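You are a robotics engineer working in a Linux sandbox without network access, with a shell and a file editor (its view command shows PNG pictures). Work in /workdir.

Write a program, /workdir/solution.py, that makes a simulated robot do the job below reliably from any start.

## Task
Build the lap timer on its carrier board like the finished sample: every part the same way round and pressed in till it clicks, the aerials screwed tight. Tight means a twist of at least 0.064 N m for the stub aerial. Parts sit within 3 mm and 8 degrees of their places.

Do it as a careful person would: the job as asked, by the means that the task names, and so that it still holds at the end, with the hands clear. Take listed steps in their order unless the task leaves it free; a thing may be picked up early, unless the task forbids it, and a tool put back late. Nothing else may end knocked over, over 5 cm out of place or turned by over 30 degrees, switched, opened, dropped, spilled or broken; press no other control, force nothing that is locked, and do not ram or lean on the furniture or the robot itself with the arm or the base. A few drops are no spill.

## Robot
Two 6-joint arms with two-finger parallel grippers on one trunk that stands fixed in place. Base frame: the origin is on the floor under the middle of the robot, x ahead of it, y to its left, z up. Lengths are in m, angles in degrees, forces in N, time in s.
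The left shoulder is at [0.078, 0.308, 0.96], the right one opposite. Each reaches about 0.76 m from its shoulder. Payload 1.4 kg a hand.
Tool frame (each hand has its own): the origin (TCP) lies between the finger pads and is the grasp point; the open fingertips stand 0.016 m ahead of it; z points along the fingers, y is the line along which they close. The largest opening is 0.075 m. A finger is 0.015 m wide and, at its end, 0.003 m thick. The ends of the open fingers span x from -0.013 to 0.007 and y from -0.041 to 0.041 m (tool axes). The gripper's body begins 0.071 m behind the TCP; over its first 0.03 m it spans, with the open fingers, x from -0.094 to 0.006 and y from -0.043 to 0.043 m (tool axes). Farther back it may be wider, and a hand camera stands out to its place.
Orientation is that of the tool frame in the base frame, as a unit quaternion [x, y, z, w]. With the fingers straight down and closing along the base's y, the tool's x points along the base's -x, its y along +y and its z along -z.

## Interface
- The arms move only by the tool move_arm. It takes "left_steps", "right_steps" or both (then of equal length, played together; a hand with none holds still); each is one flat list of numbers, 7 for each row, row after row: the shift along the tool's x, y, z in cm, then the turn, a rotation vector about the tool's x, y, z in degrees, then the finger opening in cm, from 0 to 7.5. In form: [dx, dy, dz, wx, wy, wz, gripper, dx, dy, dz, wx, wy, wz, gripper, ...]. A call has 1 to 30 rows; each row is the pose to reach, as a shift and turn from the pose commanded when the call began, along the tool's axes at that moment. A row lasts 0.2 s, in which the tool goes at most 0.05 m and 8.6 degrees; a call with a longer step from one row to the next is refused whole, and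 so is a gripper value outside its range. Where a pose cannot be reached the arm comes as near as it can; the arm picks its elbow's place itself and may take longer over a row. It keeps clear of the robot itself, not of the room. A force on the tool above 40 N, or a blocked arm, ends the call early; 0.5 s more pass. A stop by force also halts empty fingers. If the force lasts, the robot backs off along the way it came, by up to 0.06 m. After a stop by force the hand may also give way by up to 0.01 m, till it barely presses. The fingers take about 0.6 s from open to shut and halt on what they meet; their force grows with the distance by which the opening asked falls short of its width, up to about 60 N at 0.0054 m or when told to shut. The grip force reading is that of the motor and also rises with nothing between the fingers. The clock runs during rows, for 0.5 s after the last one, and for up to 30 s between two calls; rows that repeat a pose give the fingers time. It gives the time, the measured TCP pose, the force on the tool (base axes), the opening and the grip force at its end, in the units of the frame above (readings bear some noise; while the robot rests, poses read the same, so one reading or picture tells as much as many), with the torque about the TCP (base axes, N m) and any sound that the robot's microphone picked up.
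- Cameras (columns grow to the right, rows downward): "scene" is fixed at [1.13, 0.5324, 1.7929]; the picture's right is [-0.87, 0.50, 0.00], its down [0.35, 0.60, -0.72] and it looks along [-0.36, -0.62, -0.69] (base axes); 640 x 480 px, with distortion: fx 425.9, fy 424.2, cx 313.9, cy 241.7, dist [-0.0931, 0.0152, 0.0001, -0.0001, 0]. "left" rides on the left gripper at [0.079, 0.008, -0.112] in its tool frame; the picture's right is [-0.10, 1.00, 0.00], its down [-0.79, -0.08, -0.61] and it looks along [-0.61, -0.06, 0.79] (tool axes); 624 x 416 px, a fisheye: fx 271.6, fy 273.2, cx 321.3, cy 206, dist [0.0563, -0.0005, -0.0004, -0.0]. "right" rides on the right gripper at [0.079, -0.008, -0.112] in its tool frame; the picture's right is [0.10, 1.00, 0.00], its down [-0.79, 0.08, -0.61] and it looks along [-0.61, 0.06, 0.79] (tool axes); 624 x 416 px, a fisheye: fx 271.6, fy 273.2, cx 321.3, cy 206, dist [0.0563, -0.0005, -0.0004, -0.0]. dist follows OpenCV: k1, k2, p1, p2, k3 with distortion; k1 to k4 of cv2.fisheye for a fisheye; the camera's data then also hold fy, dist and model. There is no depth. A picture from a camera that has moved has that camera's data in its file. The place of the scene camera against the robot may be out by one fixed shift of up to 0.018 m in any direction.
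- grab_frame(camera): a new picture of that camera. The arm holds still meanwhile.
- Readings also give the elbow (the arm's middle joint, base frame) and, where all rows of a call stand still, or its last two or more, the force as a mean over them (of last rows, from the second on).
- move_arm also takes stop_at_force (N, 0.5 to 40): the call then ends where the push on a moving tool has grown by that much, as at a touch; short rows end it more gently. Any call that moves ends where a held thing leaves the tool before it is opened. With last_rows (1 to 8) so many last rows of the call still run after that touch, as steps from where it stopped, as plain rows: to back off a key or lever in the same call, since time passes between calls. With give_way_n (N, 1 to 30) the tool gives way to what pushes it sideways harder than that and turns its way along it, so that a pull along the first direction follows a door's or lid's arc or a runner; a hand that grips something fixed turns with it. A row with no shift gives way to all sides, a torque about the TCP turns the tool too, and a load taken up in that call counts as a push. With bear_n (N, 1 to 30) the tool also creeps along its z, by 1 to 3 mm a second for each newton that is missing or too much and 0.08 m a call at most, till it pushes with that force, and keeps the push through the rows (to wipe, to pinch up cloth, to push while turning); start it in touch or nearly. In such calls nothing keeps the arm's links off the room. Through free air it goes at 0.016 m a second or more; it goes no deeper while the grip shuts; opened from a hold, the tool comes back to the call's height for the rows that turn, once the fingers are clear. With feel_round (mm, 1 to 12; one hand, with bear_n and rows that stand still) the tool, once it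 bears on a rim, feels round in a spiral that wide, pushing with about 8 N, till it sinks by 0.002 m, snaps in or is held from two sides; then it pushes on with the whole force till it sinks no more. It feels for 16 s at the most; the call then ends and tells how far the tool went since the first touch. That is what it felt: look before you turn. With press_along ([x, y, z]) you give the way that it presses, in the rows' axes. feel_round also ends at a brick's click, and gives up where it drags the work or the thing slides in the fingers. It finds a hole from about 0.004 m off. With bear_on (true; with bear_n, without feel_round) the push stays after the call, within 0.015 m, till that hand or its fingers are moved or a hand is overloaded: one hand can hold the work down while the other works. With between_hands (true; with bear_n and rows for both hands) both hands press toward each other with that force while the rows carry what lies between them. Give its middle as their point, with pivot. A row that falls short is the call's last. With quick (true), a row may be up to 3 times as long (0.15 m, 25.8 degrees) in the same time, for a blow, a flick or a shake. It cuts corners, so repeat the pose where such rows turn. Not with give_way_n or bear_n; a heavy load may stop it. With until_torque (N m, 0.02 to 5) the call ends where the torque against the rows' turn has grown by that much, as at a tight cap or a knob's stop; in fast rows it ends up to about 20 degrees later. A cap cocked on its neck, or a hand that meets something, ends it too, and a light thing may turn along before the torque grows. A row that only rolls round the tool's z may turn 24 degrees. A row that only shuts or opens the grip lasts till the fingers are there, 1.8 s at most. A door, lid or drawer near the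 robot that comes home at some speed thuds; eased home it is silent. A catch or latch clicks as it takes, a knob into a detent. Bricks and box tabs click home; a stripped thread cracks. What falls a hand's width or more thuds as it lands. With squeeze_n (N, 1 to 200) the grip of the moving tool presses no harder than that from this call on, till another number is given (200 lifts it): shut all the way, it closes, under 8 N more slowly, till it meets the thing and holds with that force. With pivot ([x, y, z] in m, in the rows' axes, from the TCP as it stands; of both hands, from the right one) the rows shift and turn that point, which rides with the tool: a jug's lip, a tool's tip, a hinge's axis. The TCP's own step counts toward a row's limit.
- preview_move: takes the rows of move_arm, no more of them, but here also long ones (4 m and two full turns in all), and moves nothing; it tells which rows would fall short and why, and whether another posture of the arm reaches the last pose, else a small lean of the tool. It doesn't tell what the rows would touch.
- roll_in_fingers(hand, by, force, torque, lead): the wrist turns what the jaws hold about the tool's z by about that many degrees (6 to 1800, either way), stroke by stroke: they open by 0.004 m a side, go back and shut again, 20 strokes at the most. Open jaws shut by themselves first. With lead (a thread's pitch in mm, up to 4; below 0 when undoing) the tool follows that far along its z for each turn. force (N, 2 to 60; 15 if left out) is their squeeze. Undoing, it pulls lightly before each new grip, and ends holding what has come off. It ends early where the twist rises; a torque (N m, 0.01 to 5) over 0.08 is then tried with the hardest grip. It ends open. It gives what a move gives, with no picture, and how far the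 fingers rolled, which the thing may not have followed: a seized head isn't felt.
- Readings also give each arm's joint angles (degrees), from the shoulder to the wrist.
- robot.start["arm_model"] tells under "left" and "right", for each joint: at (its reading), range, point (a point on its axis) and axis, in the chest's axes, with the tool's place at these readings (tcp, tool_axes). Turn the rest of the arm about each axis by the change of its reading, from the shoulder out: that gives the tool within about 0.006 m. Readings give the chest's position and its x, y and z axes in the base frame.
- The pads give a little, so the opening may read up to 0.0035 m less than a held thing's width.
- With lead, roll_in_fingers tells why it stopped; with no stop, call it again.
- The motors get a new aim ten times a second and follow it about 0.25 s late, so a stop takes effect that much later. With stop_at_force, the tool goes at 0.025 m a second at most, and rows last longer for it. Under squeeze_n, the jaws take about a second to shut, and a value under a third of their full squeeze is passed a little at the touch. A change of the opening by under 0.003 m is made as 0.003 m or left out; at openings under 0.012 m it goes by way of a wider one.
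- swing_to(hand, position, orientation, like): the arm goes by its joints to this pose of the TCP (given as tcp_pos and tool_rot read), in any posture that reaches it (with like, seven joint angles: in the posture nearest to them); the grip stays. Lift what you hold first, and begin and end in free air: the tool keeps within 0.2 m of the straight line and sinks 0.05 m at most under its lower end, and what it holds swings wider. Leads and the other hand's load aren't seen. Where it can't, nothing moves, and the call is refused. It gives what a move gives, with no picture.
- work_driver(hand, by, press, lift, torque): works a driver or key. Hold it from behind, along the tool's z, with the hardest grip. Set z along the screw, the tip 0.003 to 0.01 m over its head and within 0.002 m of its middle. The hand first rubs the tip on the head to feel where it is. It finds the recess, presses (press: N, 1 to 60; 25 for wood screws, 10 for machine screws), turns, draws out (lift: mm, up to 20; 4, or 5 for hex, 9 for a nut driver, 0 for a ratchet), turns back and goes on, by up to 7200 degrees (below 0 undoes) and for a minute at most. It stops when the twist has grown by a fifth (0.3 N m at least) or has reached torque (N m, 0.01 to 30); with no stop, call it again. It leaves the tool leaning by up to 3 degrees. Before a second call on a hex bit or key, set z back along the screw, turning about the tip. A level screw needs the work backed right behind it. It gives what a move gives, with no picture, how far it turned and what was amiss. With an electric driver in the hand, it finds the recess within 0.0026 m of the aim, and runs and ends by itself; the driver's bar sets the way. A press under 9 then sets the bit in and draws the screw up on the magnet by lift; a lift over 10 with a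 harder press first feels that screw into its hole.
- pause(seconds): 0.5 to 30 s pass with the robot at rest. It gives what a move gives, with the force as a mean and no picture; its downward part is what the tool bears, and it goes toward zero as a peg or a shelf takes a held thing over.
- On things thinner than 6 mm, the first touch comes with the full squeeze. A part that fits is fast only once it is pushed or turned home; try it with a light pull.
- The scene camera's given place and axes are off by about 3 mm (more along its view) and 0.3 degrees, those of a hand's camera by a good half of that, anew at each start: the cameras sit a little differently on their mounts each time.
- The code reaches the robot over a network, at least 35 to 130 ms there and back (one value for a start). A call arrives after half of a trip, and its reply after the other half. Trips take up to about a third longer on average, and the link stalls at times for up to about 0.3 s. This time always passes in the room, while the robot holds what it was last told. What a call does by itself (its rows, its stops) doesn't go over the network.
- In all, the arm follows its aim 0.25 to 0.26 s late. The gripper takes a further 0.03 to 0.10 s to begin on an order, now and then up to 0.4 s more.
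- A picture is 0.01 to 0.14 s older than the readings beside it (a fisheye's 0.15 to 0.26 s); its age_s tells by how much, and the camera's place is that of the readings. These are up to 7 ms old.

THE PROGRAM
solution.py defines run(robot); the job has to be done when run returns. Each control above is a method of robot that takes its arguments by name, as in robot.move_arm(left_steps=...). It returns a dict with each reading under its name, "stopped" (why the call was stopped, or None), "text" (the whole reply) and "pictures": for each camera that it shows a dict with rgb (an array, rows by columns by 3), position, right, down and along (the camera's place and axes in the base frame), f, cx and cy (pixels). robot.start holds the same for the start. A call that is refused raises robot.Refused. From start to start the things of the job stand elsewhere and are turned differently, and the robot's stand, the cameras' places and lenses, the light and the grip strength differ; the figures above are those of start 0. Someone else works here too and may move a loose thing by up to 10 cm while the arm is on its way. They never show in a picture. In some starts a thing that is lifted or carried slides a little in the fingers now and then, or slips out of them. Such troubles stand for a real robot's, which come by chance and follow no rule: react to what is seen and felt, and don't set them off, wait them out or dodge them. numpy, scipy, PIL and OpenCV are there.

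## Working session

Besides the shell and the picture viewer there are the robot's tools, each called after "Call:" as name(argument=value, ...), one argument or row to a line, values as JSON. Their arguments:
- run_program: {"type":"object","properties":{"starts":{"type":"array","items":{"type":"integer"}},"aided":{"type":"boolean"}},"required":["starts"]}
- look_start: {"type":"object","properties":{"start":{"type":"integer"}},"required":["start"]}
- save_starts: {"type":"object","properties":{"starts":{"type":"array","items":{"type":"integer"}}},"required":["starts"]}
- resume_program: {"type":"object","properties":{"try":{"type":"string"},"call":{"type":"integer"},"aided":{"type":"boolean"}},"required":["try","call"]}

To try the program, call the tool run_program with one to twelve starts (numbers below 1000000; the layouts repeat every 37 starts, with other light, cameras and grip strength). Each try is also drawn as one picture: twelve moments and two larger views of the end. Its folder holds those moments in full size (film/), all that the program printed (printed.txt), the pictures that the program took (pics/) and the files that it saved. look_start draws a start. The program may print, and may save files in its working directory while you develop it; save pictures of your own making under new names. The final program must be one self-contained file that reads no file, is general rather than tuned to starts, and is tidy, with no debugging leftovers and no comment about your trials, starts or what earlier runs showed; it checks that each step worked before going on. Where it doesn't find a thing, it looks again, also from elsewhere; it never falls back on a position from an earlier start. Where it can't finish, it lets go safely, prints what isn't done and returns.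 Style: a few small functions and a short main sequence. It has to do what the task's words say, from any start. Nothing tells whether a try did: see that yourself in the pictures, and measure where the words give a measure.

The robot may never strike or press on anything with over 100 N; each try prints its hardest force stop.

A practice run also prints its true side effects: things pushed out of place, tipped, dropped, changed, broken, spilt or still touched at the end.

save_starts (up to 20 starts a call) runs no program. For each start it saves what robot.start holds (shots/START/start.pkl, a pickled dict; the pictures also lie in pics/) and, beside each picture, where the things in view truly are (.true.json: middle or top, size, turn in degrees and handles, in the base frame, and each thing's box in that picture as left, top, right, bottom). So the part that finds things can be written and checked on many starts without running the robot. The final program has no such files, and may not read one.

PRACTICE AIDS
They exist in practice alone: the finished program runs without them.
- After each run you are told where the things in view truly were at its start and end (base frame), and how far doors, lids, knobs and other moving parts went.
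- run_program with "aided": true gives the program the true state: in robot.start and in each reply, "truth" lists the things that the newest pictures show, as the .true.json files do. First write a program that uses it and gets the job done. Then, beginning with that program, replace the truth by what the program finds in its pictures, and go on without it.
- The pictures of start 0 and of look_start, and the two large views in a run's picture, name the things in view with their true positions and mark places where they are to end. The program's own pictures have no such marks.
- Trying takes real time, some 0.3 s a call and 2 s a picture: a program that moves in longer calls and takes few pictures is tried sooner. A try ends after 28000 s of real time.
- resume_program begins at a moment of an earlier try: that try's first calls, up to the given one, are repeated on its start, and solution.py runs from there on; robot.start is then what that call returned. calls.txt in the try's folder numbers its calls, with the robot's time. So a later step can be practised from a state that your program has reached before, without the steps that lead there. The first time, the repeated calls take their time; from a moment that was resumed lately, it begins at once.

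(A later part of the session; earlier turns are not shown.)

```bash
cd /workdir && cat src/h_*.py dev/hooks.py dev/x3.py dev/x4.py
```

```text
# ---------------------------------------------------------------- taking parts and fitting them

SQUEEZE = 60
TOUCH, BEAR, DRAG, PUSH = 2.5, 6, 4.2, 30  # N: to rest a part on its socket, to keep it down, to slide it, to press it in
SHORT = 2.5  # how far short of its socket a part is set down before it is slid there
DITHER = (0, 0, 2, -2, 0, 4, -4, 0)  # try by try along the line of sight, which the camera judges least well


class Hold:
    """A part on its way in a hand."""

    def __init__(self, bench, arm, part, grasp):
        self.bench, self.arm, self.part, self.grasp = bench, arm, part, grasp
        self.kind, self.intended = part.kind, grasp.pose
        self.drift = np.eye(4)  # from the pictures' frame to that of the arm's readings

    def take(self):
        arm, part, grasp = self.arm, self.part, self.grasp
        self.bench.rig.use(arm)
        arm.opening = grasp.width + PLAY
        arm.hover(at(z=26) @ part.pose @ grasp.pose)
        view = self.bench.look(arm)
        tilt = .7 if abs(part.pose[2, :3]).max() > .998 else 5
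        prior = spread(3, 3, 1.2 if view.information is not None else 2.5, tilt, tilt, 6, pose=inv(part.pose) @ at(*part.middle))
        match, part.pose = self.bench.locate(view, part, part.pose, prior)
        if match < .3:
            raise Trouble('the %s is not where it was' % self.kind.name)
        hand = arm.pose @ inv(view.tool) @ part.pose @ grasp.pose
        miss = arm.lower(hand, 26)
        if np.abs(miss).max() > 2:
            miss = arm.lower(hand, 26)
        grasp.pose = self.intended = grasp.pose @ at(*-(miss @ hand[:3, :3]) * [1, 0, 1])
        arm.grip(0, squeeze_n=SQUEEZE)
        arm.load = put(inv(grasp.pose), corners(self.kind.solids))
        self.bench.loose.remove(part)
        self.check_grip()
        arm.lift(30)
        self.sight(depth_trust=.5)

    def check_grip(self):
        if not -3.6 < self.arm.width - self.grasp.width < 1.5:
            raise Trouble('the hand does not hold the %s squarely' % self.kind.name)

    def sight(self, resting=None, depth_trust=.15):
        """Measures the hand against the carrier and the part in the fingers.

        A picture tells little of the part's distance; the height of the pose in which it is resting tells more.
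        """
        arm, part = self.arm, self.part
        self.check_grip()
        part.pose = arm.pose @ inv(self.grasp.pose)
        view = self.bench.look(arm, [part])
        part.pose = expected = view.tool @ inv(self.grasp.pose)
        match, seen = self.bench.locate(view, part, expected, spread(2, .7, 2, 1, 3, 1, pose=self.grasp.pose @ at(z=12)), 6)
        axes = facing(view.camera, part.middle)
        change = gap(axes, seen @ inv(expected) @ axes)
        change *= np.where(abs(change) > 5, 1, [1, 1, depth_trust, .5, .5, .5])
        if resting is None:
            self.drift = arm.pose @ inv(view.tool)
        elif view.information is not None:
            too_low = resting[2, 3] - (axes @ step(change) @ inv(axes) @ expected)[2, 3]
            change[2] += too_low * (abs(too_low) < 4) * axes[2, 2] / (axes[2, 2] ** 2 + .06)
        part.pose = axes @ step(change) @ inv(axes) @ expected
        self.grasp.pose = inv(part.pose) @ view.tool
        return match

    def hand(self, pose):
        return self.drift @ pose @ self.grasp.pose

    def let_go(self):
        self.arm.grip(self.arm.width + PLAY)
        self.arm.load = np.zeros((0, 3))
        self.arm.lift(26, 12)

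    def set_down(self, pose):
        self.drift = np.eye(4)
        self.arm.hover(at(z=9) @ self.hand(pose))
        self.check_grip()
        self.arm.lower(at(z=-5) @ self.hand(pose), 16, True)
        self.let_go()
        self.part.pose = pose
        self.bench.loose.append(self.part)


class Fitting:
    """A held part's way into its seat. The soft arm is steered by the forces that it is to put on the part's foot."""

    def __init__(self, hold, seat, terrain):
        self.hold, self.arm, self.kind, self.seat, self.terrain = hold, hold.arm, hold.kind, seat, terrain
        self.hollow = min(self.kind.lean) < 0
        points = corners(moved(seat, self.kind.solids))
        foot = points[points[:, 2] < points[:, 2].min() + .2]
        self.centre = (foot.min(0) + foot.max(0)) / 2
        self.foot = (foot - self.centre) * (.3 if self.hollow else 1)
        self.across = facing(seat @ hold.grasp.pose @ self.arm.mount(self.arm.errors), self.centre)[:3, 0]
        self.away = np.cross(UP, self.across)

    def pose(self, shift=0, ways=np.zeros((2, 3)), twist=0.0):
        """The part at the socket's mouth, tipped so that the edge which leads along two level ways dips to the rim."""
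        attitude = step(np.r_[0, 0, 0, np.cross(UP, self.kind.lean @ ways)]) @ turn('z', twist)
        place = self.centre + shift + UP * (self.kind.rim - put(attitude, self.foot)[:, 2].min())
        return self.hold.bench.carrier @ at(*place) @ attitude @ at(*-self.centre) @ self.seat

    def pushing(self, pose, force, **limit):
        return self.arm.pushing(self.hold.hand(pose), put(self.hold.drift @ pose @ inv(self.seat), self.centre), force, **limit)

    def ways_in(self):
        """The pairs of ways along which the part can be slid into its socket, the best first."""
        signs = [np.c_[[a, b]] for a in (1, -1) for b in (1, -1)]
        pairs = [sign * self.away for sign in signs[::3]] if self.hollow else [sign * np.eye(3)[:2] for sign in signs]
        pairs = [ways * np.c_[np.not_equal(self.kind.lean, 0)] for ways in pairs]
        hands = np.array([self.pose(-SHORT * ways.sum(0), ways) @ self.hold.grasp.pose for ways in pairs])
        costs = self.terrain.cost(hands, self.hold.grasp.width).clip(0, 60) + (8 - self.arm.slack(hands)).clip(0) ** 2
        return [pairs[i] for i in np.argsort(costs) if costs[i] < costs.min() + 8]

    def ease_off(self, height):
        self.arm.play(self.arm.joints, 10, rest=0)
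        self.arm.go(at(z=height) @ self.arm.pose, stride=6, rest=0)

    def gauge(self, ways):
        """Takes the part's measure over the socket and, resting on the rim, beside it."""
        beside = self.pose(self.across * np.copysign(SHORT, self.across @ ways.sum(0)), ways)
        self.arm.hover(at(z=5) @ self.hold.hand(beside))
        self.hold.sight()
        if self.kind is not CELL:
            self.arm.lower(self.hold.hand(beside), 8, True)
            self.arm.play(self.pushing(beside, -TOUCH * UP), 4)
            self.hold.sight(beside)
            self.ease_off(6)

    def hook(self, ways, aim):
        """Sets the dipped edge into the socket, slides it to one wall and along that to the next, and rights the part."""
        short, along_wall = ways * SHORT / (1 + self.hollow), ways[1] + ways[0] / 3
        moves = [(self.pose(aim - short.sum(0), ways), 0), (self.pose(aim - short[1], ways), ways[0]),
                 (self.pose(aim, ways), along_wall / norm(along_wall))]
        moves += [(self.pose(aim, ways * share, twist), ways.sum(0) * share / 4)
                  for share, twist in ((.7, 0), (.35, 0), (0, 1.5), (0, -1.5), (0, 0))]
        self.arm.lower(self.hold.hand(moves[0][0]), 8, True)
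        self.arm.play([self.pushing(pose, DRAG * way - BEAR * UP) for pose, way in moves], 5, 2, rest=0)

    def attempts(self):
        """Brings the part into the mouth of its socket, each time in another way."""
        self.hold.drift = np.eye(4)
        for attempt, dither in enumerate(DITHER):
            pairs = self.ways_in()
            self.gauge(pairs[attempt % len(pairs)])
            self.hook(pairs[attempt % len(pairs)], self.away * dither)
            yield attempt
            self.ease_off(10)

    def press(self):
        """Presses the part down and eases off. Tells whether it clicked."""
        seated = self.pose(-UP * self.kind.rim)
        heard = self.arm.play(self.pushing(seated, -PUSH * UP), 14, 5, rest=2)
        clicked = 'snap' in heard or 'click' in heard
        self.arm.play(self.pushing(seated if clicked else self.pose(), 0 * UP), 25, rest=0)
        return clicked

    def plug(self):
        if not any(self.press() for _ in self.attempts()):
            raise Trouble('the %s did not click in' % self.kind.name)


def choose(bench, kind, seat):
    """The loose part of this kind that is easiest to bring to the seat, the arm for it and the grasp."""
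    steps = [(part, *Planner(bench, kind, seat, part).first_step(part)) for part in bench.loose if part.kind is kind]
    return min(steps, key=lambda step: step[2].cost, default=None)


def install(bench, kind, seat):
    for attempt in range(6):
        part, arm, grasp = choose(bench, kind, bench.carrier @ seat)
        centre = part.middle
        bench.scan(bench.look_at(arm, centre, 170), centre, 60)
        part = min((p for p in bench.loose if p.kind is kind), key=lambda p: norm(p.middle - centre))
        planner = Planner(bench, kind, bench.carrier @ seat, part)
        arm, grasp = planner.first_step(part)
        hold = Hold(bench, arm, part, grasp)
        hold.take()
        try:
            goal, seated = planner.goal(arm, grasp)
        except Trouble:
            goal, seated = planner.goal(arm, Grasp(hold.intended, grasp.width, 0))
        if not seated:
            hold.set_down(goal)
            continue
        goal = seat @ inv(planner.seat) @ goal
        fitting = Fitting(hold, goal, planner.at_seat)
        fitting.screw() if kind is AERIAL else fitting.plug()
        hold.sight()
        hold.let_go()
        part.pose = goal
        bench.fitted.append(part)
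        bench.update()
        return


ORDER = [(FUSE, 0), (BUZZER, 0), *[(kind, row) for kind in (AERIAL, RECEIVER) for row in (1, 2, 0, 3)],
         *[(kind, 0) for kind in (POWER, DISPLAY, PROCESSOR, LOGGER, CELL)], (CELL, 1), (KNOB, 0), (START_CAP, 0), (STOP_CAP, 0)]


def run(robot):
    bench = Bench(Rig(robot))
    for arm in bench.rig.arms:
        bench.rig.calibrate(arm)
        bench.survey(arm)
    for kind, index in ORDER:
        install(bench, kind, kind.seats[index])
import pickle,time,sys,traceback,copy
np.set_printoptions(precision=1,suppress=True,linewidth=200,legacy='1.25')
LOG=dict(views=[],states={},fits=[]);T0=time.time()
class Proxy:
    def __init__(s,r): s.r=r;s.start=r.start;s.Refused=r.Refused;s.n=0;s.last=r.start;s.truth=None
    def __getattr__(s,k):
        f=getattr(s.r,k)
        def g(**kw):
            s.n+=1
            try: r=f(**kw)
            except s.Refused as e: say('   REFUSED',k,str(e)[:200]);raise
            if 'time' in r: s.last=r
            if r.get('truth'): s.truth=r['truth']
            ex={a:b for a,b in r.items() if ('out of reach' in a or a in('stopped','heard')) and b}
            if ex: say('   <%s>'%k,str(ex)[:260])
            return r
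        return g
PX=[None];BENCHES=[None]
TR=open('trace.txt','w')
def say(*a): print('[%d %.0f %.0f/%.0f]'%(PX[0].n,PX[0].last['time'],time.time()-T0,time.process_time()),*a,flush=True,file=TR)
def wrap(cls,name,after=None,before=None):
    f=getattr(cls,name) if cls else globals()[name]
    def g(*a,**k):
        c=before(*a,**k) if before else None
        r=f(*a,**k)
        if after: after(r,c,*a,**k)
        return r
    setattr(cls,name,g) if cls else globals().__setitem__(name,g)
def hd(h): return 'p%.0f y%.0f l%.0f'%(np.degrees(np.arcsin(-h[2,0])),np.degrees(np.arctan2(-h[0,1],h[1,1])),np.degrees(np.arcsin(h[2,1])))
def pd(p): return '%s %s yaw %.0f tilt %.0f q%.2f'%(p.kind.name,p.middle,np.degrees(np.arctan2(*(p.pose[1::-1,0] if abs(p.pose[2,2])>.7 else p.pose[1::-1,2]))),np.degrees(np.arccos(np.clip(p.pose[2,2],-1,1))),p.quality)
def wgap(a,b): return np.r_[origin(b)-origin(a),Rotation.from_matrix(b[:3,:3]@a[:3,:3].T).as_rotvec(degrees=True)]
def snap_parts(P): return [(KINDS.index(p.kind),p.pose,p.quality) for p in P]
def _look(v,c,s):
    b=BENCHES[0];LOG['views'].append(dict(n=PX[0].n,arm=s.name,view=v,cam0=v.camera,truth=PX[0].truth,base=s.rig.base,carrier=b.carrier,loose=snap_parts(b.loose),fitted=snap_parts(b.fitted),tray=b.tray[0].corners[0]-TRAY[0].corners[0],mat=b.mat[0].corners[0]-MAT[0].corners[0]))
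wrap(Arm,'look',_look)
def _locate(r,c,s,view,part,guess,prior,*a,**k):
    LOG['fits'].append(dict(view=len(LOG['views'])-1,kind=KINDS.index(part.kind),start=c,guess=guess,prior=prior,pose=r[1],match=r[0]))
    say('   locate v%d m%.2f'%(len(LOG['views'])-1,r[0]),'moved',wgap(c,r[1]),'reg',None if view.information is None else wgap(LOG['views'][-1]['cam0']@inv(view.mount),view.tool))
wrap(Bench,'locate',_locate,lambda s,view,part,*a,**k:part.pose)
wrap(Bench,'scan',lambda r,c,s,v,centre,radius:say(' scan v%d'%(len(LOG['views'])-1),centre,[pd(p) for p in s.loose if p not in c] if radius<100 else [p.kind.name[:9] for p in s.loose if p not in c]),lambda s,*a:list(s.loose))
wrap(Hold,'take',lambda r,c,s:say('  taken w%.1f'%s.arm.width,'slip',gap(s.intended,s.grasp.pose)),lambda s:say(' take',pd(s.part),s.arm.name,hd(s.part.pose@s.grasp.pose),'cost %.1f'%s.grasp.cost))
wrap(Planner,'goal',lambda r,c,s,arm,g,*a,**k:say('  goal','SEAT' if r[1] else 'stage',origin(r[0]),hd(r[0]@g.pose),'slack %.0f'%arm.slack(r[0]@g.pose)))
def off(h,pose,seat): return gap(h.bench.carrier@at(*origin(seat)),pose@inv(seat)@at(*origin(seat)))
def felt(f): return off(f.hold,inv(f.hold.drift)@f.arm.pose@inv(f.hold.grasp.pose),f.seat)
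def _sight(r,c,s,resting=None,**k):
    seat=min(s.kind.seats,key=lambda t:norm(origin(t)-origin(s.part.pose)));raw=LOG['fits'][-1]['pose']
    if norm(origin(seat)-origin(s.part.pose))<35:
        seat=min((seat@turn('z',a*360/s.kind.symmetry) for a in range(s.kind.symmetry)),key=lambda t:norm(off(s,s.part.pose,t)[3:]))
        say('   AT' if resting is None else '   ON',off(s,s.part.pose,seat),'raw',off(s,raw,seat),'slip',gap(s.intended,s.grasp.pose),'m%.2f'%r,'' if resting is None else 'want z%.1f'%off(s,resting,seat)[2])
wrap(Hold,'sight',_sight)
wrap(Fitting,'hook',lambda r,c,s,w,aim:say('   HOOKED',w.sum(0)[:2],aim[:2],felt(s)))
wrap(Fitting,'press',lambda r,c,s:say('   PUSH',r,felt(s)))
wrap(Arm,'lower',lambda r,c,s,p,h,t=False:say('   lower',h,int(t),r,'lag',(s.lag*10),'F',s.force))
wrap(Bench,'look',lambda r,c,s,*a:say('   CARRIER',gap(np.eye(4),s.carrier)) if c is not s.carrier else 0,lambda s,*a:s.carrier)
ARMKEYS=('errors','tcp_sightings','opening','load','aim','lag','stopped','lens')
def save_state(b,**extra):
    LOG['states'][PX[0].n]=copy.deepcopy(dict(base=b.rig.base,arms=[{k:(vars(a)[k] if k!='lens' else dict(f=a.lens.focal[0],fy=a.lens.focal[1],cx=a.lens.centre[0],cy=a.lens.centre[1],dist=a.lens.dist)) for k in ARMKEYS} for a in b.rig.arms],sightings=[b.rig.sightings[a] for a in b.rig.arms],carrier=b.carrier,failures=b.failures,loose=snap_parts(b.loose),fitted=snap_parts(b.fitted),tray=b.tray[0].corners[0]-TRAY[0].corners[0],mat=b.mat[0].corners[0]-MAT[0].corners[0],extra=extra,time=PX[0].last['time']))
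def restore(robot,folder,n):
    d=pickle.load(open(f'/workdir/runs/{folder}/log.pkl','rb'))['states'][n]
    rig=Rig.__new__(Rig);rig.robot=robot;rig.base=d['base'];arms=[]
    for (name,side),x in zip((('right',-1),('left',1)),d['arms']):
        a=Arm.__new__(Arm);vars(a).update(x,rig=rig,name=name,side=side);a.lens=Lens(dict(x['lens'],rgb=np.zeros((416,624,3))));a.joints=a.aim;a.width=a.opening;a.force=a.torque=np.zeros(3);arms.append(a)
        if name+'_tcp_pos' in robot.start: a.note(robot.start)
    rig.arms=tuple(arms);rig.sightings=dict(zip(arms,d['sightings']));b=BENCHES[0]=Bench(rig)
    b.loose,b.fitted=([Part(KINDS[k],p,q) for k,p,q in d[w]] for w in('loose','fitted'));b.tray=moved(at(*d['tray']),TRAY);b.mat=moved(at(*d['mat']),MAT);b.carrier=d['carrier'];b.failures=d['failures'];b.update();robot.n=n;b.extra=d.get('extra',{})
    return b
def find_state(robot):
    import glob
    for f in sorted(glob.glob('/workdir/runs/0[2-9]*/calls.txt'))[::-1]:
        for l in open(f):
            w=l.split()
            if len(w)>2 and w[0].isdigit() and abs(float(w[1])-robot.start['time'])<.06:
                try:
                    b=restore(robot,f.split('/')[-2],int(w[0]))
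                    if max(np.abs(a.aim-a.joints).max() for a in b.rig.arms)<4: say('RESUMED',f,w[0]);return b,f.split('/')[-2],int(w[0])
                except (KeyError,FileNotFoundError): pass
def dump(b):
    V=[dict({k:x for k,x in d.items() if k!='view'},camera=d['view'].camera,mount=d['view'].mount,opening=d['view'].opening,joints=d['view'].joints,information=d['view'].information) for d in LOG['views']]
    save_state(b);rig=b.rig
    pickle.dump(dict(LOG,views=V,base=rig.base,lens={a.name:dict(f=a.lens.focal[0],fy=a.lens.focal[1],cx=a.lens.centre[0],cy=a.lens.centre[1],dist=a.lens.dist) for a in rig.arms},errors={a.name:a.errors for a in rig.arms},tcp={a.name:a.tcp_sightings for a in rig.arms},sightings={a.name:rig.sightings[a] for a in rig.arms}),open('log.pkl','wb'))
wrap(None,'install',None,lambda b,k,seat:(save_state(b),say('INSTALL',k.name,origin(seat))))
wrap(Bench,'__init__',lambda r,c,s,rig:BENCHES.__setitem__(0,s))
def begin(robot):
    b=Bench(Rig(robot))
    for arm in b.rig.arms: b.rig.calibrate(arm);b.survey(arm)
    for p in b.loose: say('   ',pd(p))
    return b
_run=run
def run(robot):
    robot=PX[0]=Proxy(robot)
    try: globals().get('main',_run)(robot)
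    except Exception: say(traceback.format_exc());print(traceback.format_exc()[-400:])
    finally: say('END');dump(BENCHES[0])
def truth_near(b,p):
    T=[t for t in PX[0].truth or [] if t['name']==p.kind.name]
    t=min(T,key=lambda t:norm(put(b.rig.base,np.multiply(t['centre'],1e3))-p.middle),default=None)
    return t and (t['centre'],t['yaw'],t['tilt'])
def press(self):
    seated=self.pose(-UP*self.kind.rim);self.hold.sight(self.pose(UP*50));clicked=False
    for F,longest in((11,150),(16,150),(21,150),(30,150),(34,190)):
        heard=self.arm.play(self.pushing(seated,-F*UP,longest=longest),14,5,rest=1+(F>25))
        clicked='snap' in heard or 'click' in heard
        if clicked or self.arm.stopped: break
    say('   FORCE',F,clicked,self.arm.force)
    self.arm.play(self.pushing(seated if clicked else self.pose(),0*UP),25,rest=0)
    return clicked
Fitting.press=press
wrap(Fitting,'press',lambda r,c,s:say('   PUSH',r,felt(s)))
def screw(self):
    arm,h,b=self.arm,self.hold,self.hold.bench
    for attempt in self.attempts():
        h.sight(self.pose(UP*50));z=off(h,h.part.pose,self.seat)[2];say('   T',truth_near(b,h.part))
        if z<self.kind.rim-1 or attempt>2: break
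    yaws=-np.arange(0,125,5.);poses=np.array([self.pose(UP*(2-self.kind.rim),twist=y) for y in yaws]);hands=poses@h.grasp.pose
    free=(self.terrain.cost(hands,13)<12)&(arm.slack(hands)>2);free[:4]=True;n=np.argmin(np.r_[free,False]);yaws,poses=yaws[:n],poses[:n]
    sq=[7,10,14,20][START%4];total=0;last=None;stuck=0
    say('   STROKE',yaws[-1],'squeeze',sq)
    for n in range(45):
        fz=4 if n<2 else 1
        cmd=[self.pushing(p,-fz*UP) for p in poses]
        if n==0: arm.play(cmd[0],8,5,rest=0,squeeze_n=sq)
        heard=arm.play(cmd,40,8,rest=0,squeeze_n=sq);total+=-yaws[-1]
        pt=origin(h.drift@poses[0]);lever=(origin(arm.pose)-pt)/1e3;T=truth_near(b,h.part)
        say('   TURN',n,total,'sq%.0f'%sq,repr(heard),'lag',wgap(arm.pose,h.hand(poses[-1])),'dq',(arm.aim-arm.joints)*10,'F',arm.force,'Mz %.3f'%(arm.torque+np.cross(lever,arm.force))[2],'w%.1f'%arm.width,T)
        if T and last and abs((T[1]-last[1]+180)%360-180)<15:
            stuck+=1
            if stuck%2==0: sq*=1.5
        last=T
        arm.play(self.pushing(poses[-1],0*UP),30,rest=0)
        if n%4==3 or stuck:
            g,d=h.grasp.pose,h.drift;h.sight();h.grasp.pose,h.drift=g,d
            if n%4==3: say('   T',truth_near(b,h.part))
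        if stuck>=9 or total>3400 or 'crack' in heard: break
        arm.grip(13+12,rest=0);arm.play(arm.solve(h.hand(poses[::-1])),40,8,rest=0);arm.grip(0,squeeze_n=sq,rest=0)
Fitting.screw=screw
def which(robot):
    import glob
    for f in glob.glob('/workdir/shots/*/start.pkl'):
        if pickle.load(open(f,'rb'))['right_tcp_pos']==robot.start['right_tcp_pos']: return int(f.split('/')[-2])
    return 0
def main(robot):
    global START
    START=which(robot);b=begin(robot)
    todo=[(AERIAL,2)] if START in(1,2,4,23) else [(POWER,0),(DISPLAY,0),(PROCESSOR,0),(LOGGER,0),(CELL,0)] if START in(0,7,9,6) else [(FUSE,0),(RECEIVER,1),(KNOB,0),(START_CAP,0),(STOP_CAP,0),(CELL,1)]
    for kind,i in todo:
        if PX[0].last['time']>480: break
        try: install(b,kind,kind.seats[i])
        except Exception as e:
            say(traceback.format_exc()[-700:] if not isinstance(e,Trouble) else 'TROUBLE %s'%e)
            for arm in b.rig.arms:
                if arm.opening==0:
                    if kind is AERIAL: return
                    arm.lift(30)
                    x,y,z=min(Terrain(b.ground,b.loose).free_spots(25,False),key=lambda s:abs(s[1]-arm.pose[1,3]))
                    h=arm.pose.copy();h[:3,3]=0;h=at(x,y,z+1-min(put(h,np.r_[arm.load,hull_points(20)])[:,2]))@h;arm.travel(h);arm.grip(70);arm.load=np.zeros((0,3));arm.lift(30)
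def which(robot):
    import glob
    for f in glob.glob('/workdir/shots/*/start.pkl'):
        if pickle.load(open(f,'rb'))['right_tcp_pos']==robot.start['right_tcp_pos']: return int(f.split('/')[-2])
    return 0
def main(robot):
    import re
    START=which(robot);b=Bench(Rig(robot));arm=b.rig.arms[1];b.rig.calibrate(arm);b.update()
    OPT={14:[{},dict(give_way_n=30)],10:[dict(until_torque=5),dict(quick=True)],7:[dict(stop_at_force=40),dict(bear_n=1)],0:[dict(steps=6),dict(bear_n=20)]}[START]
    point=np.array([-58.,67.,1.8])
    for opt in OPT:
        for pitch in (12,30,50):
            hand=pointing(point,-10,pitch)@at(z=-16);hand=at(z=2.5*np.sin(np.radians(pitch))*2)@hand
            if arm.slack(hand)<2: say('skip',pitch);continue
            arm.opening=0;arm.hover(at(z=8)@hand);arm.lower(hand,8,True);q0=arm.joints
            o=dict(opt);steps=o.pop('steps',1)
            path=np.array([arm.pushing(hand,point,-F*UP,longest=260) for F in np.linspace(0,32 if 'bear_n' not in o or o['bear_n']==1 else 16,25)])
            if 'bear_n' in o:
                o['press_along']=(-forward(arm.side,arm.aim)[2,:3]).tolist()
            rows=np.vstack([path,path[-1],path[-1],path[-1]]);done=0
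            for chunk in np.array_split(rows,steps):
                arm.send(chunk,**o)
                if arm.stopped: break
                done+=len(chunk)
            m=re.search(r'row (\d+)',str(arm.stopped));k=done+int(m.group(1))-1 if m else len(rows)-1
            g=gap(forward(arm.side,q0),forward(arm.side,rows[k]))
            say('TRY',opt,'p',pitch,str(arm.stopped)[:70],'F%.1f'%(min(k,24)/24*32),'dq',rows[k]-q0,'lag %.0f mm %.1f deg'%(norm(g[:3]),norm(g[3:])),'force',arm.force,'moved',arm.joints-q0)
            if 'bear_n' in o: say(PX[0].last['text'][:300]);arm.renew()
            arm.play(arm.joints,25,rest=0);arm.lift(20)
```

```bash
cd /workdir && cat fake.py dl.py tr.sh sm.sh ed.py
```

```text
"""fake.py START [slip] : runs solution.py on a crude kinematic stand-in, to catch logic errors"""
import sys,os,importlib.util,time
import pl
from dl import *
class Fake:
    class Refused(Exception): pass
    def __init__(s,st,trouble=0):
        s.start=common_dev.start(st);c=-origin(locate_carrier(s.start['pictures']['scene']))[:2];c=np.round(c/50)*50
        s.base=at(*-c,-CARRIER_HEIGHT);s.parts=pl.parts(st,c);s.rng=np.random.default_rng(st);s.t=0;s.trouble=trouble;s.A={};s.seated=set()
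        for n,side in(('left',1),('right',-1)):
            p=frame(Rotation.from_quat(s.start[n+'_tool_rot']).as_matrix(),np.multiply(s.start[n+'_tcp_pos'],1e3))
            s.A[n]=dict(side=side,cmd=p,pose=p,w=75,held=None,lens=Lens(s.start['pictures'][n]))
        s.G=height_map([TABLE,MAT,TRAY[0]]);s.H=height_map(CARRIER,s.G)
    def true(s,a,pose=None):
        q=inverse(a['side'],a['pose'] if pose is None else pose)[0];return s.base@forward(a['side'],q+misreading(q,np.zeros(17)))
    def reply(s,**k):
        r=dict(time=s.t,stopped=None,text='');r.update(k)
        for n,a in s.A.items():
            r.update({n+'_tcp_pos':(origin(a['pose'])/1e3).round(4).tolist(),n+'_tool_rot':Rotation.from_matrix(a['pose'][:3,:3]).as_quat().round(3).tolist(),n+'_grip_width':a['w']/1e3,n+'_contact_force':[0,0,0],n+'_ft_torque':[0,0,0]})
        return r
    def drop(s,p):
        m=p.middle+np.r_[s.rng.normal(0,6,2),0];R=rests(p.kind);R=R[0] if s.rng.random()<.6 else R[s.rng.integers(len(R))]
        p.pose=at(m[0],m[1],max(BENCH,height_at(s.H,m)))@turn('z',s.rng.uniform(0,360))@R;print('FAKE dropped',p.kind.name,p.middle)
    def move_arm(s,**k):
        n='left' if 'left_steps' in k else 'right';a=s.A[n];rows=np.reshape(k[n+'_steps'],(-1,7));c0=a['cmd'];heard=''
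        assert len(rows)<=30
        for r in rows:
            c=c0@step(np.r_[r[:3]*10,r[3:6]]);g=gap(a['cmd'],c)
            if norm(g[:3])>50 or norm(g[3:])>8.6: raise s.Refused('step %s'%g)
            a['cmd']=c;p=a['held'];s.t+=.2
            if p is None: a['pose']=c;continue
            new=s.true(a,c)@a['rel'];seat=min(p.kind.seats,key=lambda t:norm(origin(t)-origin(p.pose)));near=norm((origin(seat)-origin(p.pose))[:2])<8
            if p in s.seated:
                if p.kind is AERIAL and norm(origin(new)-origin(seat))<5: a['pose']=c;p.pose=new
                continue
            depth=origin(seat)[2]+p.kind.rim-origin(new)[2] if near else height_at(s.G,p.middle)-put(new,corners(p.kind.solids))[:,2].min()
            if depth<=0: a['pose']=c;p.pose=new;a['touch']=False
            elif not a.get('touch'): a['pose']=at(z=depth)@c if depth<8 else a['pose'];p.pose=s.true(a)@a['rel'];a['touch']=True
            if near and depth>(15 if p.kind is AERIAL else 50) and norm((origin(seat)-origin(p.pose))[:2])<1.3:
                tw=min((seat@turn('z',i*360/p.kind.symmetry) for i in range(p.kind.symmetry)),key=lambda t:norm(gap(t,p.pose)[3:]))
                if norm(gap(tw,p.pose)[3:])<9: a['pose']=at(z=-p.kind.rim)@a['pose'];p.pose=tw;a['rel']=inv(s.true(a))@tw;s.seated.add(p);heard='snap'
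            if s.trouble and depth<-15 and s.rng.random()<s.trouble: s.drop(p);a['held']=None;a['w']=0;return s.reply(stopped='the thing left the hand')
        o=rows[-1,6]*10;s.t+=.5
        if o>0:
            a['w']=o
            if a['held'] and a['held'] not in s.seated:
                p=a['held'];h=corners(p.solids)[:,2].min()-height_at(s.G,p.middle)
                if h>3: s.drop(p)
            a['held']=None
        elif a['w']>0 and a['held'] is None:
            T=s.true(a);a['w']=0
            for p in s.parts:
                line=put(T,[(x,y,z) for y in np.arange(-38,38,.25) for x,z in((0,14),(0,8),(-4,14),(4,14))]);inside=np.any([(line@x.normals.T<=x.offsets).all(1) for x in p.solids],0)
                if inside.any():
                    ys=np.repeat(np.arange(-38,38,.25),4)[inside]
                    if abs(ys.mean())<9:
                        if p not in s.seated: p.pose=T@at(y=-(ys.max()+ys.min())/2)@inv(T)@p.pose
                        a.update(w=np.ptp(ys)-1.2,held=p,rel=inv(T)@p.pose,touch=True);break
        if s.trouble and s.rng.random()<s.trouble and len(rows)>8:
            P=[p for p in s.parts if p not in s.seated and all(x['held'] is not p for x in s.A.values())]
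            if P:
                p=P[s.rng.integers(len(P))];m=p.middle+np.r_[s.rng.uniform(-70,70,2),0]
                if abs(height_at(grow(s.H,25),m)-height_at(s.G,p.middle))<.1 and m[0]>-165 and m[0]<0 and min(norm(q.middle-m) for q in s.parts)>40: p.pose=at(*m-p.middle)@p.pose;print('FAKE moved',p.kind.name)
        return s.reply(heard=heard)
    def swing_to(s,hand,position,orientation,like):
        a=s.A[hand];a['cmd']=a['pose']=frame(Rotation.from_quat(orientation).as_matrix(),np.multiply(position,1e3));return s.reply()
    def grab_frame(s,camera):
        a=s.A[camera];m=at(78.9,7.7*a['side'],-112.3)@turn('z',90+5.6*a['side'])@turn('x',-37.75);T=s.true(a);eye=inv(T@m)
        D=Drawing(a['lens'],[([TABLE,MAT,*TRAY,*CARRIER,*FIXTURES],eye),(hand_solids(a['w']+1.2*(a['held'] is not None)),inv(m))]+[(p.solids,eye) for p in s.parts],np.s_[0:416,0:624])
        up=D.normals[:,2:].clip(0,1);C=D.colours*(SIDE_LIGHT+up*np.subtract(1,SIDE_LIGHT));C[0]=90
        rgb=(blur(mean4(C.astype(F32)[D.face]),.7)+s.rng.normal(0,2,(416,624,3))).clip(0,255).astype(np.uint8);c=a['pose']@m
        return s.reply(pictures={camera:dict(s.start['pictures'][camera],rgb=rgb,position=origin(c)/1e3,right=c[:3,0],down=c[:3,1],along=c[:3,2])})
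if __name__=='__main__':
    st=int(sys.argv[1]);f=Fake(st,float(sys.argv[2]) if len(sys.argv)>2 else 0);d=f'/workdir/runs/fake{st}';os.makedirs(d,exist_ok=True);os.system(f'cp /workdir/solution.py {d}/');os.chdir(d);sys.path.insert(0,d)
    import solution;solution.run(f);print('FAKE',st,'seated',len(f.seated),'sim time',round(f.t),'cpu',round(time.process_time()),[p.kind.name for p in f.parts if p not in f.seated][:6])
from lib import *
import pickle,glob,json,common_dev
from mont import mont
np.set_printoptions(precision=2,suppress=True,linewidth=170,legacy='1.25')
_L={}
def lens_of(folder,arm):
    if (folder,arm) not in _L:
        j=json.load(open(sorted(glob.glob(f'{folder}/pics/*_{arm}.json'))[0]));j['rgb']=np.zeros((416,624,3));_L[folder,arm]=Lens(j)
    return _L[folder,arm]
def load(run,start='*'):
    f=sorted(glob.glob(f'/workdir/runs/{run:03d}_start{start}'))[0];d=pickle.load(open(f+'/log.pkl','rb'));d['folder']=f;return d
def view(d,i):
    v=d['views'][i];f=d['folder'];fs=sorted(x for x in glob.glob(f+'/pics/*.png') if '/000_' not in x)
    fs.sort(key=lambda x:int(x.split('/')[-1].split('_')[0]))
    return View(cv2.imread(fs[i-len(d['views'])] if i>=0 else fs[i])[:,:,::-1].copy(),lens_of(f,v['arm']),v['camera'],v['mount'],v['opening'],v['joints'])
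def ortho(v,x0,x1,y0,y1,z,res,grid=0):
    X,Y=np.meshgrid(np.arange(x1,x0,-res),np.arange(y1,y0,-res),indexing='ij')
    uv=v.pixel(np.stack([X,Y,0*X+z],-1)).astype(F32);im=cv2.remap(v.rgb[:,:,::-1].copy(),uv,None,cv2.INTER_CUBIC)
    if grid:
        for x in np.arange(np.ceil(x0/grid)*grid,x1,grid):
            for y in np.arange(np.ceil(y0/grid)*grid,y1,grid): cv2.circle(im,(int((y1-y)/res),int((x1-x)/res)),2 if x%100==0 and y%100==0 else 1,(255,255,0),-1)
    return im
def close(v,P,half=25,size=150):
    z=np.array(P,float)-origin(v.camera);z/=norm(z);x=np.cross(z,[0,0,1]);x/=norm(x);y=np.cross(z,x);k=np.linspace(-half,half,size)
    uv=v.pixel(P+k[None,:,None]*x+k[:,None,None]*y).astype(F32);return cv2.remap(v.rgb[:,:,::-1].copy(),uv,None,cv2.INTER_CUBIC)
def drawn(v,bodies,alpha=1):
    w=np.s_[0:416,0:624];D=Drawing(v.lens,[(s,inv(v.camera)@p) for s,p in bodies],w);R=mean4(D.colours[D.face]);a=mean4((D.face>0).astype(F32))[...,None]
    return View(np.clip(R if alpha==1 else v.rgb*(1-a*alpha)+R*a*alpha,0,255).astype(np.uint8),v.lens,v.camera,v.mount,v.opening,v.joints)
class FakeRobot:
    Refused=ValueError
    def __init__(s,d):
        st=int(d['folder'].split('start')[-1]);s.start=common_dev.start(st%37)
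def rig_of(d):
    rig=Rig(FakeRobot(d));rig.base=d['base']
    for a in rig.arms: a.errors=np.r_[d['errors'][a.name],0,0][:17];a.tcp_sightings=d['tcp'][a.name];rig.sightings[a]=list(d['sightings'][a.name])
    return rig
NAMES={'video receiver module':RECEIVER,'green processor module':PROCESSOR,'purple logger module':LOGGER,'blue display module':DISPLAY,'red power module':POWER,'round buzzer':BUZZER,'yellow fuse':FUSE,'round cell':CELL,'stub aerial':AERIAL,'red key cap':STOP_CAP,'green key cap':START_CAP,'menu knob':KNOB}
def centre_of(v):
    c=v.camera;r=(c@turn('x',19))[:3,2];return origin(c)-origin(c)[2]*r/r[2]
def parts_of(L): return [Part(KINDS[k],p,q) for k,p,q in L]
FURN=height_map([TABLE,LEDGE,*FIXTURES])
def bench_of(d,i):
    v=d['views'][i];b=Bench.__new__(Bench);b.loose,b.fitted=parts_of(v['loose']),parts_of(v['fitted']);b.tray=moved(at(*v['tray']),TRAY);b.carrier=v.get('carrier',np.eye(4));b.failures=[];b.furniture=FURN;b.mat=moved(at(*v.get('mat',(0,0,0))),MAT);b.rig=type('R',(),{})();b.update();return b
def fitpics(d,fits,half=22,size=130):
    ims=[]
    for f in fits:
        v=view(d,f['view']);k=KINDS[f['kind']];m=put(f['pose'],[0,0,k.size[2]/2]);b=bench_of(d,f['view']);h=half*max(k.size)/24 if half<30 else half
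        im=np.vstack([close(v,m,h,size),close(drawn(v,[(k.solids,f['pose']),(b.board(),np.eye(4)),(v.hand[:4],v.tool)]),m,h,size)])
        cv2.putText(im,f"{d['folder'].split('start')[-1]}.{f['view']} m{f['match']:.2f}",(1,10),0,.38,(255,255,0),1);ims.append(im)
    return ims
#!/bin/bash
# tr.sh folder [pattern]
grep -E "${2:-INSTALL|TROUBLE|<move|REFUSED|goal|Error}" runs/$1/trace.txt | sed -E 's/^\[([0-9]+) [0-9]+ [0-9\/]+\] +/\1 /; s/ +/ /g; s/\[ /[/g; s/; the commanded pose is now the measured one//; s/hand out of reach, approached as far as the arm can/OOR/; s/\(1 is at the shoulder\)//' | cut -c1-${3:-170}
#!/bin/bash
# compact per-part summary
./tr.sh $1 "INSTALL|TROUBLE|<move|REFUSED|goal|CARRIER|taken| AT|pressed|Error" 200 | python -c "
import sys,re
for l in sys.stdin:
    l=l.strip();n,r=l.split(' ',1)
    if r.startswith('INSTALL'): print('\n'+l.split('[')[0],end='')
    elif r.startswith('AT'): v=re.findall(r'-?\d+\.\d*',r);print(' (%s %s %s|%s)'%(v[0],v[1],v[2],v[5]) if '$2'!='a' else ' ('+' '.join(v[:6])+')',end='')
    elif r.startswith('pressed'): print(' P'+re.findall(r'-?\d+\.\d*',r)[-1]+('!' if 'snap' in r else ''),end='')
    elif r.startswith('taken'): v=re.findall(r'-?\d+\.\d*',r);print(' w%s s(%s %s %s)'%(v[0],v[1],v[3],v[5]),end='')
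    elif r.startswith('goal'): print(' '+re.sub(r'goal |\[.*\] |slack ','',r),end='')
    else: print(' <<'+l[:110]+'>>',end='')
print()"
def edit(f,*pairs):
    s=open(f).read()
    for a,b in zip(pairs[::2],pairs[1::2]):
        if isinstance(a,tuple):
            i=s.index(a[0]);j=s.index(a[1],i) if a[1] else len(s);s=s[:i]+b+s[j:]
        else:
            assert s.count(a)==1,(a,s.count(a));s=s.replace(a,b)
    open(f,'w').write(s)
```

```bash
cd /workdir && ls runs | tr '\n' ' '; for s in 1 2 4 23; do echo "== $s"; ./tr.sh 025_start$s "INSTALL|TROUBLE|<move|REFUSED|goal|take|lower|STROKE|HOOKED| ON " 190 | head -24; done
```

```text
003_start0 004_start33 005_start33 006_start33 007_start33 008_start33 009_start33 010_start33 011_start33 012_start33 013_start33 014_start33 015_start12 015_start33 016_start33 017_start33 018_start33 019_start33 020_start3 021_start1 021_start14 021_start2 021_start21 021_start34 021_start5 022_start1 022_start2 022_start21 022_start34 023_start0 023_start1 023_start10 023_start2 023_start21 023_start3 023_start34 023_start4 023_start7 024_start0 025_start0 025_start1 025_start10 025_start14 025_start2 025_start23 025_start3 025_start4 025_start5 025_start6 025_start7 025_start9 026_start0 026_start10 026_start14 026_start7 fake1 fake3 == 1
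40 INSTALL stub aerial [58. 27. 5.9]
42 take stub aerial [-119.1 38.1 -3.1] yaw 105 tilt 95 q0.76 left p0 y-75 l-5 cost 13.4
44 lower 12 0 [1. 0.9 -1.4] lag [-1.9 1.2 1. -2.5 -0.1 -1. ] F [0.7 1.3 1. ]
46 lower 26 0 [0.3 -0.6 1.1] lag [-2. 4.4 -7.1 5.1 -2. -4.6] F [-5.9 6.2 2. ]
49 taken w11.6 slip [0.8 -0.1 -0.3 -0. 1.5 0.1]
49 goal stage [-89.3 67.5 -5.2] p-6 y30 l-0 slack 36
51 lower 12 0 [0.9 0.6 0.2] lag [-1.5 -2.6 4. -4.9 -0.4 0.1] F [0.5 1.3 0.1]
52 lower 16 1 [-0.1 -0. -6.1] lag [-1.5 -2.6 4. -4.9 -0.4 0.1] F [-1.3 1.7 4.9]
56 take stub aerial [-111.5 59.1 -5.2] yaw -149 tilt 90 q0.78 left p-40 y-149 l0 cost 5.0
58 lower 12 0 [1.1 -0.4 -0.4] lag [-1.8 1.6 -4. 2.6 -2.3 -1.3] F [0.2 -0.1 0.6]
60 lower 26 0 [0. -0.1 0.7] lag [-1.7 -1. -0.6 -1.4 -2.4 -4.7] F [0.3 -0.7 2.4]
63 taken w11.6 slip [0.8 -0.1 0.3 -0.1 0.2 0.1]
63 goal SEAT [58. 27. 5.9] p50 y30 l0 slack 20
65 lower 12 0 [1. 2.1 1.1] lag [-3. -3.3 2.8 -1.4 -3.3 -3.3] F [0.3 0.3 1.1]
67 lower 8 1 [0. -1.1 0.4] lag [-3. -3.3 2.8 -1.4 -3.3 -3.3] F [-7. 8.3 1.2]
69 ON [0.7 0.2 4.1 3.7 -7.3 0.1] raw [1.3 0.4 4.2 4. -7.8 0.2] slip [0.9 -0.3 0.1 -0.1 0.1 0.3] m0.90 want z5.1
72 lower 8 1 [-2.8 -0.6 0.8] lag [-3. -3.3 2.8 -1.4 -3.3 -3.3] F [2.2 0.2 0.5]
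73 HOOKED [1.8 0.9] [0. 0.] [0.9 0.6 0.3 0.3 -0.7 0.1]
74 ON [1.1 0.5 2.3 0.4 -1.2 0.3] raw [0.9 0.4 2.3 0.4 -1.1 0.3] slip [0.8 -0.1 0.1 -0.2 0. 0.3] m0.92 want z54.9
74 STROKE -120.0 squeeze 10
== 2
40 INSTALL stub aerial [58. 27. 5.9]
43 take stub aerial [-123. 141.3 0.7] yaw -80 tilt 106 q0.82 right p6 y100 l-3 cost 13.9
45 lower 12 0 [1.2 -0.7 0.9] lag [-2.3 -1.5 0.5 0.6 -2.2 -3.7] F [3.5 4.7 -0.6]
47 lower 26 0 [-0.7 -0. -1.1] lag [-1.5 -0.5 1.2 -0.1 -2. -4.1] F [0.1 0.4 1.1]
50 taken w11.5 slip [0.3 -0.3 0.1 -0.1 0.6 0.2]
50 goal stage [-106.3 -110.5 -5.2] p-11 y-30 l0 slack 50
52 lower 12 0 [0.1 -0.4 0.2] lag [-1. 1.4 -2.1 2.7 -0.6 -2.9] F [0.3 0. 0.2]
53 lower 16 1 [-0.1 -0.3 -5.9] lag [-1. 1.4 -2.1 2.7 -0.6 -2.9] F [-1.4 -0.6 4.5]
57 take stub aerial [-129.9 -100.4 -5.2] yaw 151 tilt 90 q0.79 right p-40 y151 l0 cost 5.0
59 lower 12 0 [1. -0.6 0.1] lag [-2.8 -2.2 3.6 -6.2 -0.1 -8. ] F [0.5 -0.6 0.7]
61 lower 26 0 [-0.4 0.9 -2.4] lag [-1.6 4.8 -1. -4.8 -1.3 -3.4] F [0. 0.7 1.4]
62 <move_arm> {'right OOR': "row 9 (row 9: the arm would meet the robot's body; short by 0.003 m and 0.0 degrees)"}
63 lower 26 0 [-0.2 -0. -2.9] lag [-1.1 12.4 -1.8 -10.5 -0.7 -0.5] F [0.2 -0.7 0.2]
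66 taken w11.5 slip [0. -0.1 -0.5 -0.1 0.3 0. ]
66 goal SEAT [58. 27. 5.9] p50 y75 l0 slack 51
68 lower 12 0 [2.4 -0.2 1. ] lag [-1.6 1.7 -3.8 -0.2 -2.4 -4.3] F [-0.9 -0.5 0.8]
70 lower 8 1 [-1.6 1.1 -0.3] lag [-1.6 1.7 -3.8 -0.2 -2.4 -4.3] F [0.1 -0.5 0. ]
72 ON [3.5 -1. 4.8 7.5 -2. -0.1] raw [3.7 -0.7 4.8 7.3 -2.1 -0.1] slip [0.2 -0.1 -0.6 -0.1 -0.1 0.2] m0.88 want z5.1
75 lower 8 1 [-0.9 -0.7 0.2] lag [-1.6 1.7 -3.8 -0.2 -2.4 -4.3] F [0.2 -1. 1.3]
76 HOOKED [0.4 2. ] [0. 0.] [-0.3 -2.5 0.9 -0.1 0. -0. ]
77 ON [0.3 0.3 2.4 -0. -0.3 0.6] raw [0.4 0.7 2.3 -0.2 -0.4 0.6] slip [-0.1 -0.1 -0.9 -0.2 -0.3 0.3] m0.89 want z54.9
77 STROKE -120.0 squeeze 14
== 4
40 INSTALL stub aerial [58. 27. 5.9]
43 take stub aerial [-158.3 100.3 -1.3] yaw -64 tilt 100 q0.76 right p15 y116 l-2 cost 16.1
45 lower 12 0 [0.9 -1.5 -0.8] lag [-2. -4.2 10. -5.9 -1.4 -3. ] F [-0.1 0.3 0.7]
47 lower 26 0 [-0.1 1.7 1.3] lag [-0.6 2.7 -6.8 4.2 0.3 0.8] F [0. 1.3 0.5]
50 taken w11.5 slip [0.8 0.1 -0.6 -0. 0.1 0. ]
50 goal stage [-80. -187. 0.8] p5 y-0 l0 slack 50
52 lower 12 0 [0.9 0. 0.2] lag [-0.4 -0.6 0.2 -1.8 0.1 -0.6] F [-0.7 0. 1.5]
53 lower 16 1 [-1.1 0. -8.6] lag [-0.4 -0.6 0.2 -1.8 0.1 -0.6] F [0.4 -1.5 6.5]
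58 take stub aerial [-106.8 -190. 0.8] yaw 180 tilt 90 q0.84 left p-40 y180 l0 cost 7.8
60 lower 12 0 [1.9 0.1 -0.3] lag [-2.4 1.8 -4. 2.5 -1.7 -3.1] F [-0.3 0.1 0.5]
62 lower 26 0 [-0.5 1.2 -2.8] lag [-2.3 4.3 -2.1 0.9 -1.3 -2.6] F [-0.7 0.2 1.8]
63 lower 26 0 [0.1 -0.4 -2.3] lag [-3.3 5. 1.1 -6.6 -6.1 -3.4] F [-0.7 3.5 2. ]
66 taken w11.2 slip [0.2 0. 0.2 0.1 -0.4 0.1]
66 goal SEAT [58. 27. 5.9] p50 y30 l0 slack 38
68 lower 12 0 [1.3 0.3 0.6] lag [-1.3 0.9 -3.1 0.5 -1.2 -3.7] F [0.9 0. 1. ]
70 lower 8 1 [-0.2 0.9 0.7] lag [-1.3 0.9 -3.1 0.5 -1.2 -3.7] F [-4.4 4.9 0.9]
72 ON [-0.7 -0.5 4.1 2.8 -7.7 -0.1] raw [1.2 0.4 4. 2.8 -8.3 -0.2] slip [-1.2 0. 1.2 -0. 0.4 0.2] m0.90 want z5.1
75 lower 8 1 [-0.9 -0.7 1.1] lag [-1.3 0.9 -3.1 0.5 -1.2 -3.7] F [0.7 0.7 1.6]
76 HOOKED [1.8 0.9] [0. 0.] [-2.1 0.4 0.7 0.2 -0.1 0.1]
77 ON [-0.1 -0.1 2.4 0.3 -0.4 0.1] raw [1.1 0.5 2.1 0.2 -0.4 -0. ] slip [-1.3 -0.1 0.8 -0.1 0.4 0.1] m0.91 want z54.9
77 STROKE -120.0 squeeze 7
== 23
40 INSTALL stub aerial [58. 27. 5.9]
42 take stub aerial [-72. 300.8 7.1] yaw 124 tilt 96 q0.80 left p-41 y124 l4 cost 13.4
44 lower 12 0 [0.3 1.8 0.5] lag [-2.3 1.7 -4.6 5.4 -0.7 -3.7] F [-1.9 -1.1 1.3]
46 lower 26 0 [-0.7 -0.2 -9. ] lag [-1.9 13.6 -0.1 -12.6 1. -2.3] F [-3.3 -0.2 7.7]
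47 lower 26 0 [-0.2 -0.9 -8.8] lag [-0.3 15. 0.9 -15. 4.1 -7.9] F [-7.6 -1.8 13.4]
48 TROUBLE the hand does not hold the stub aerial squarely
```

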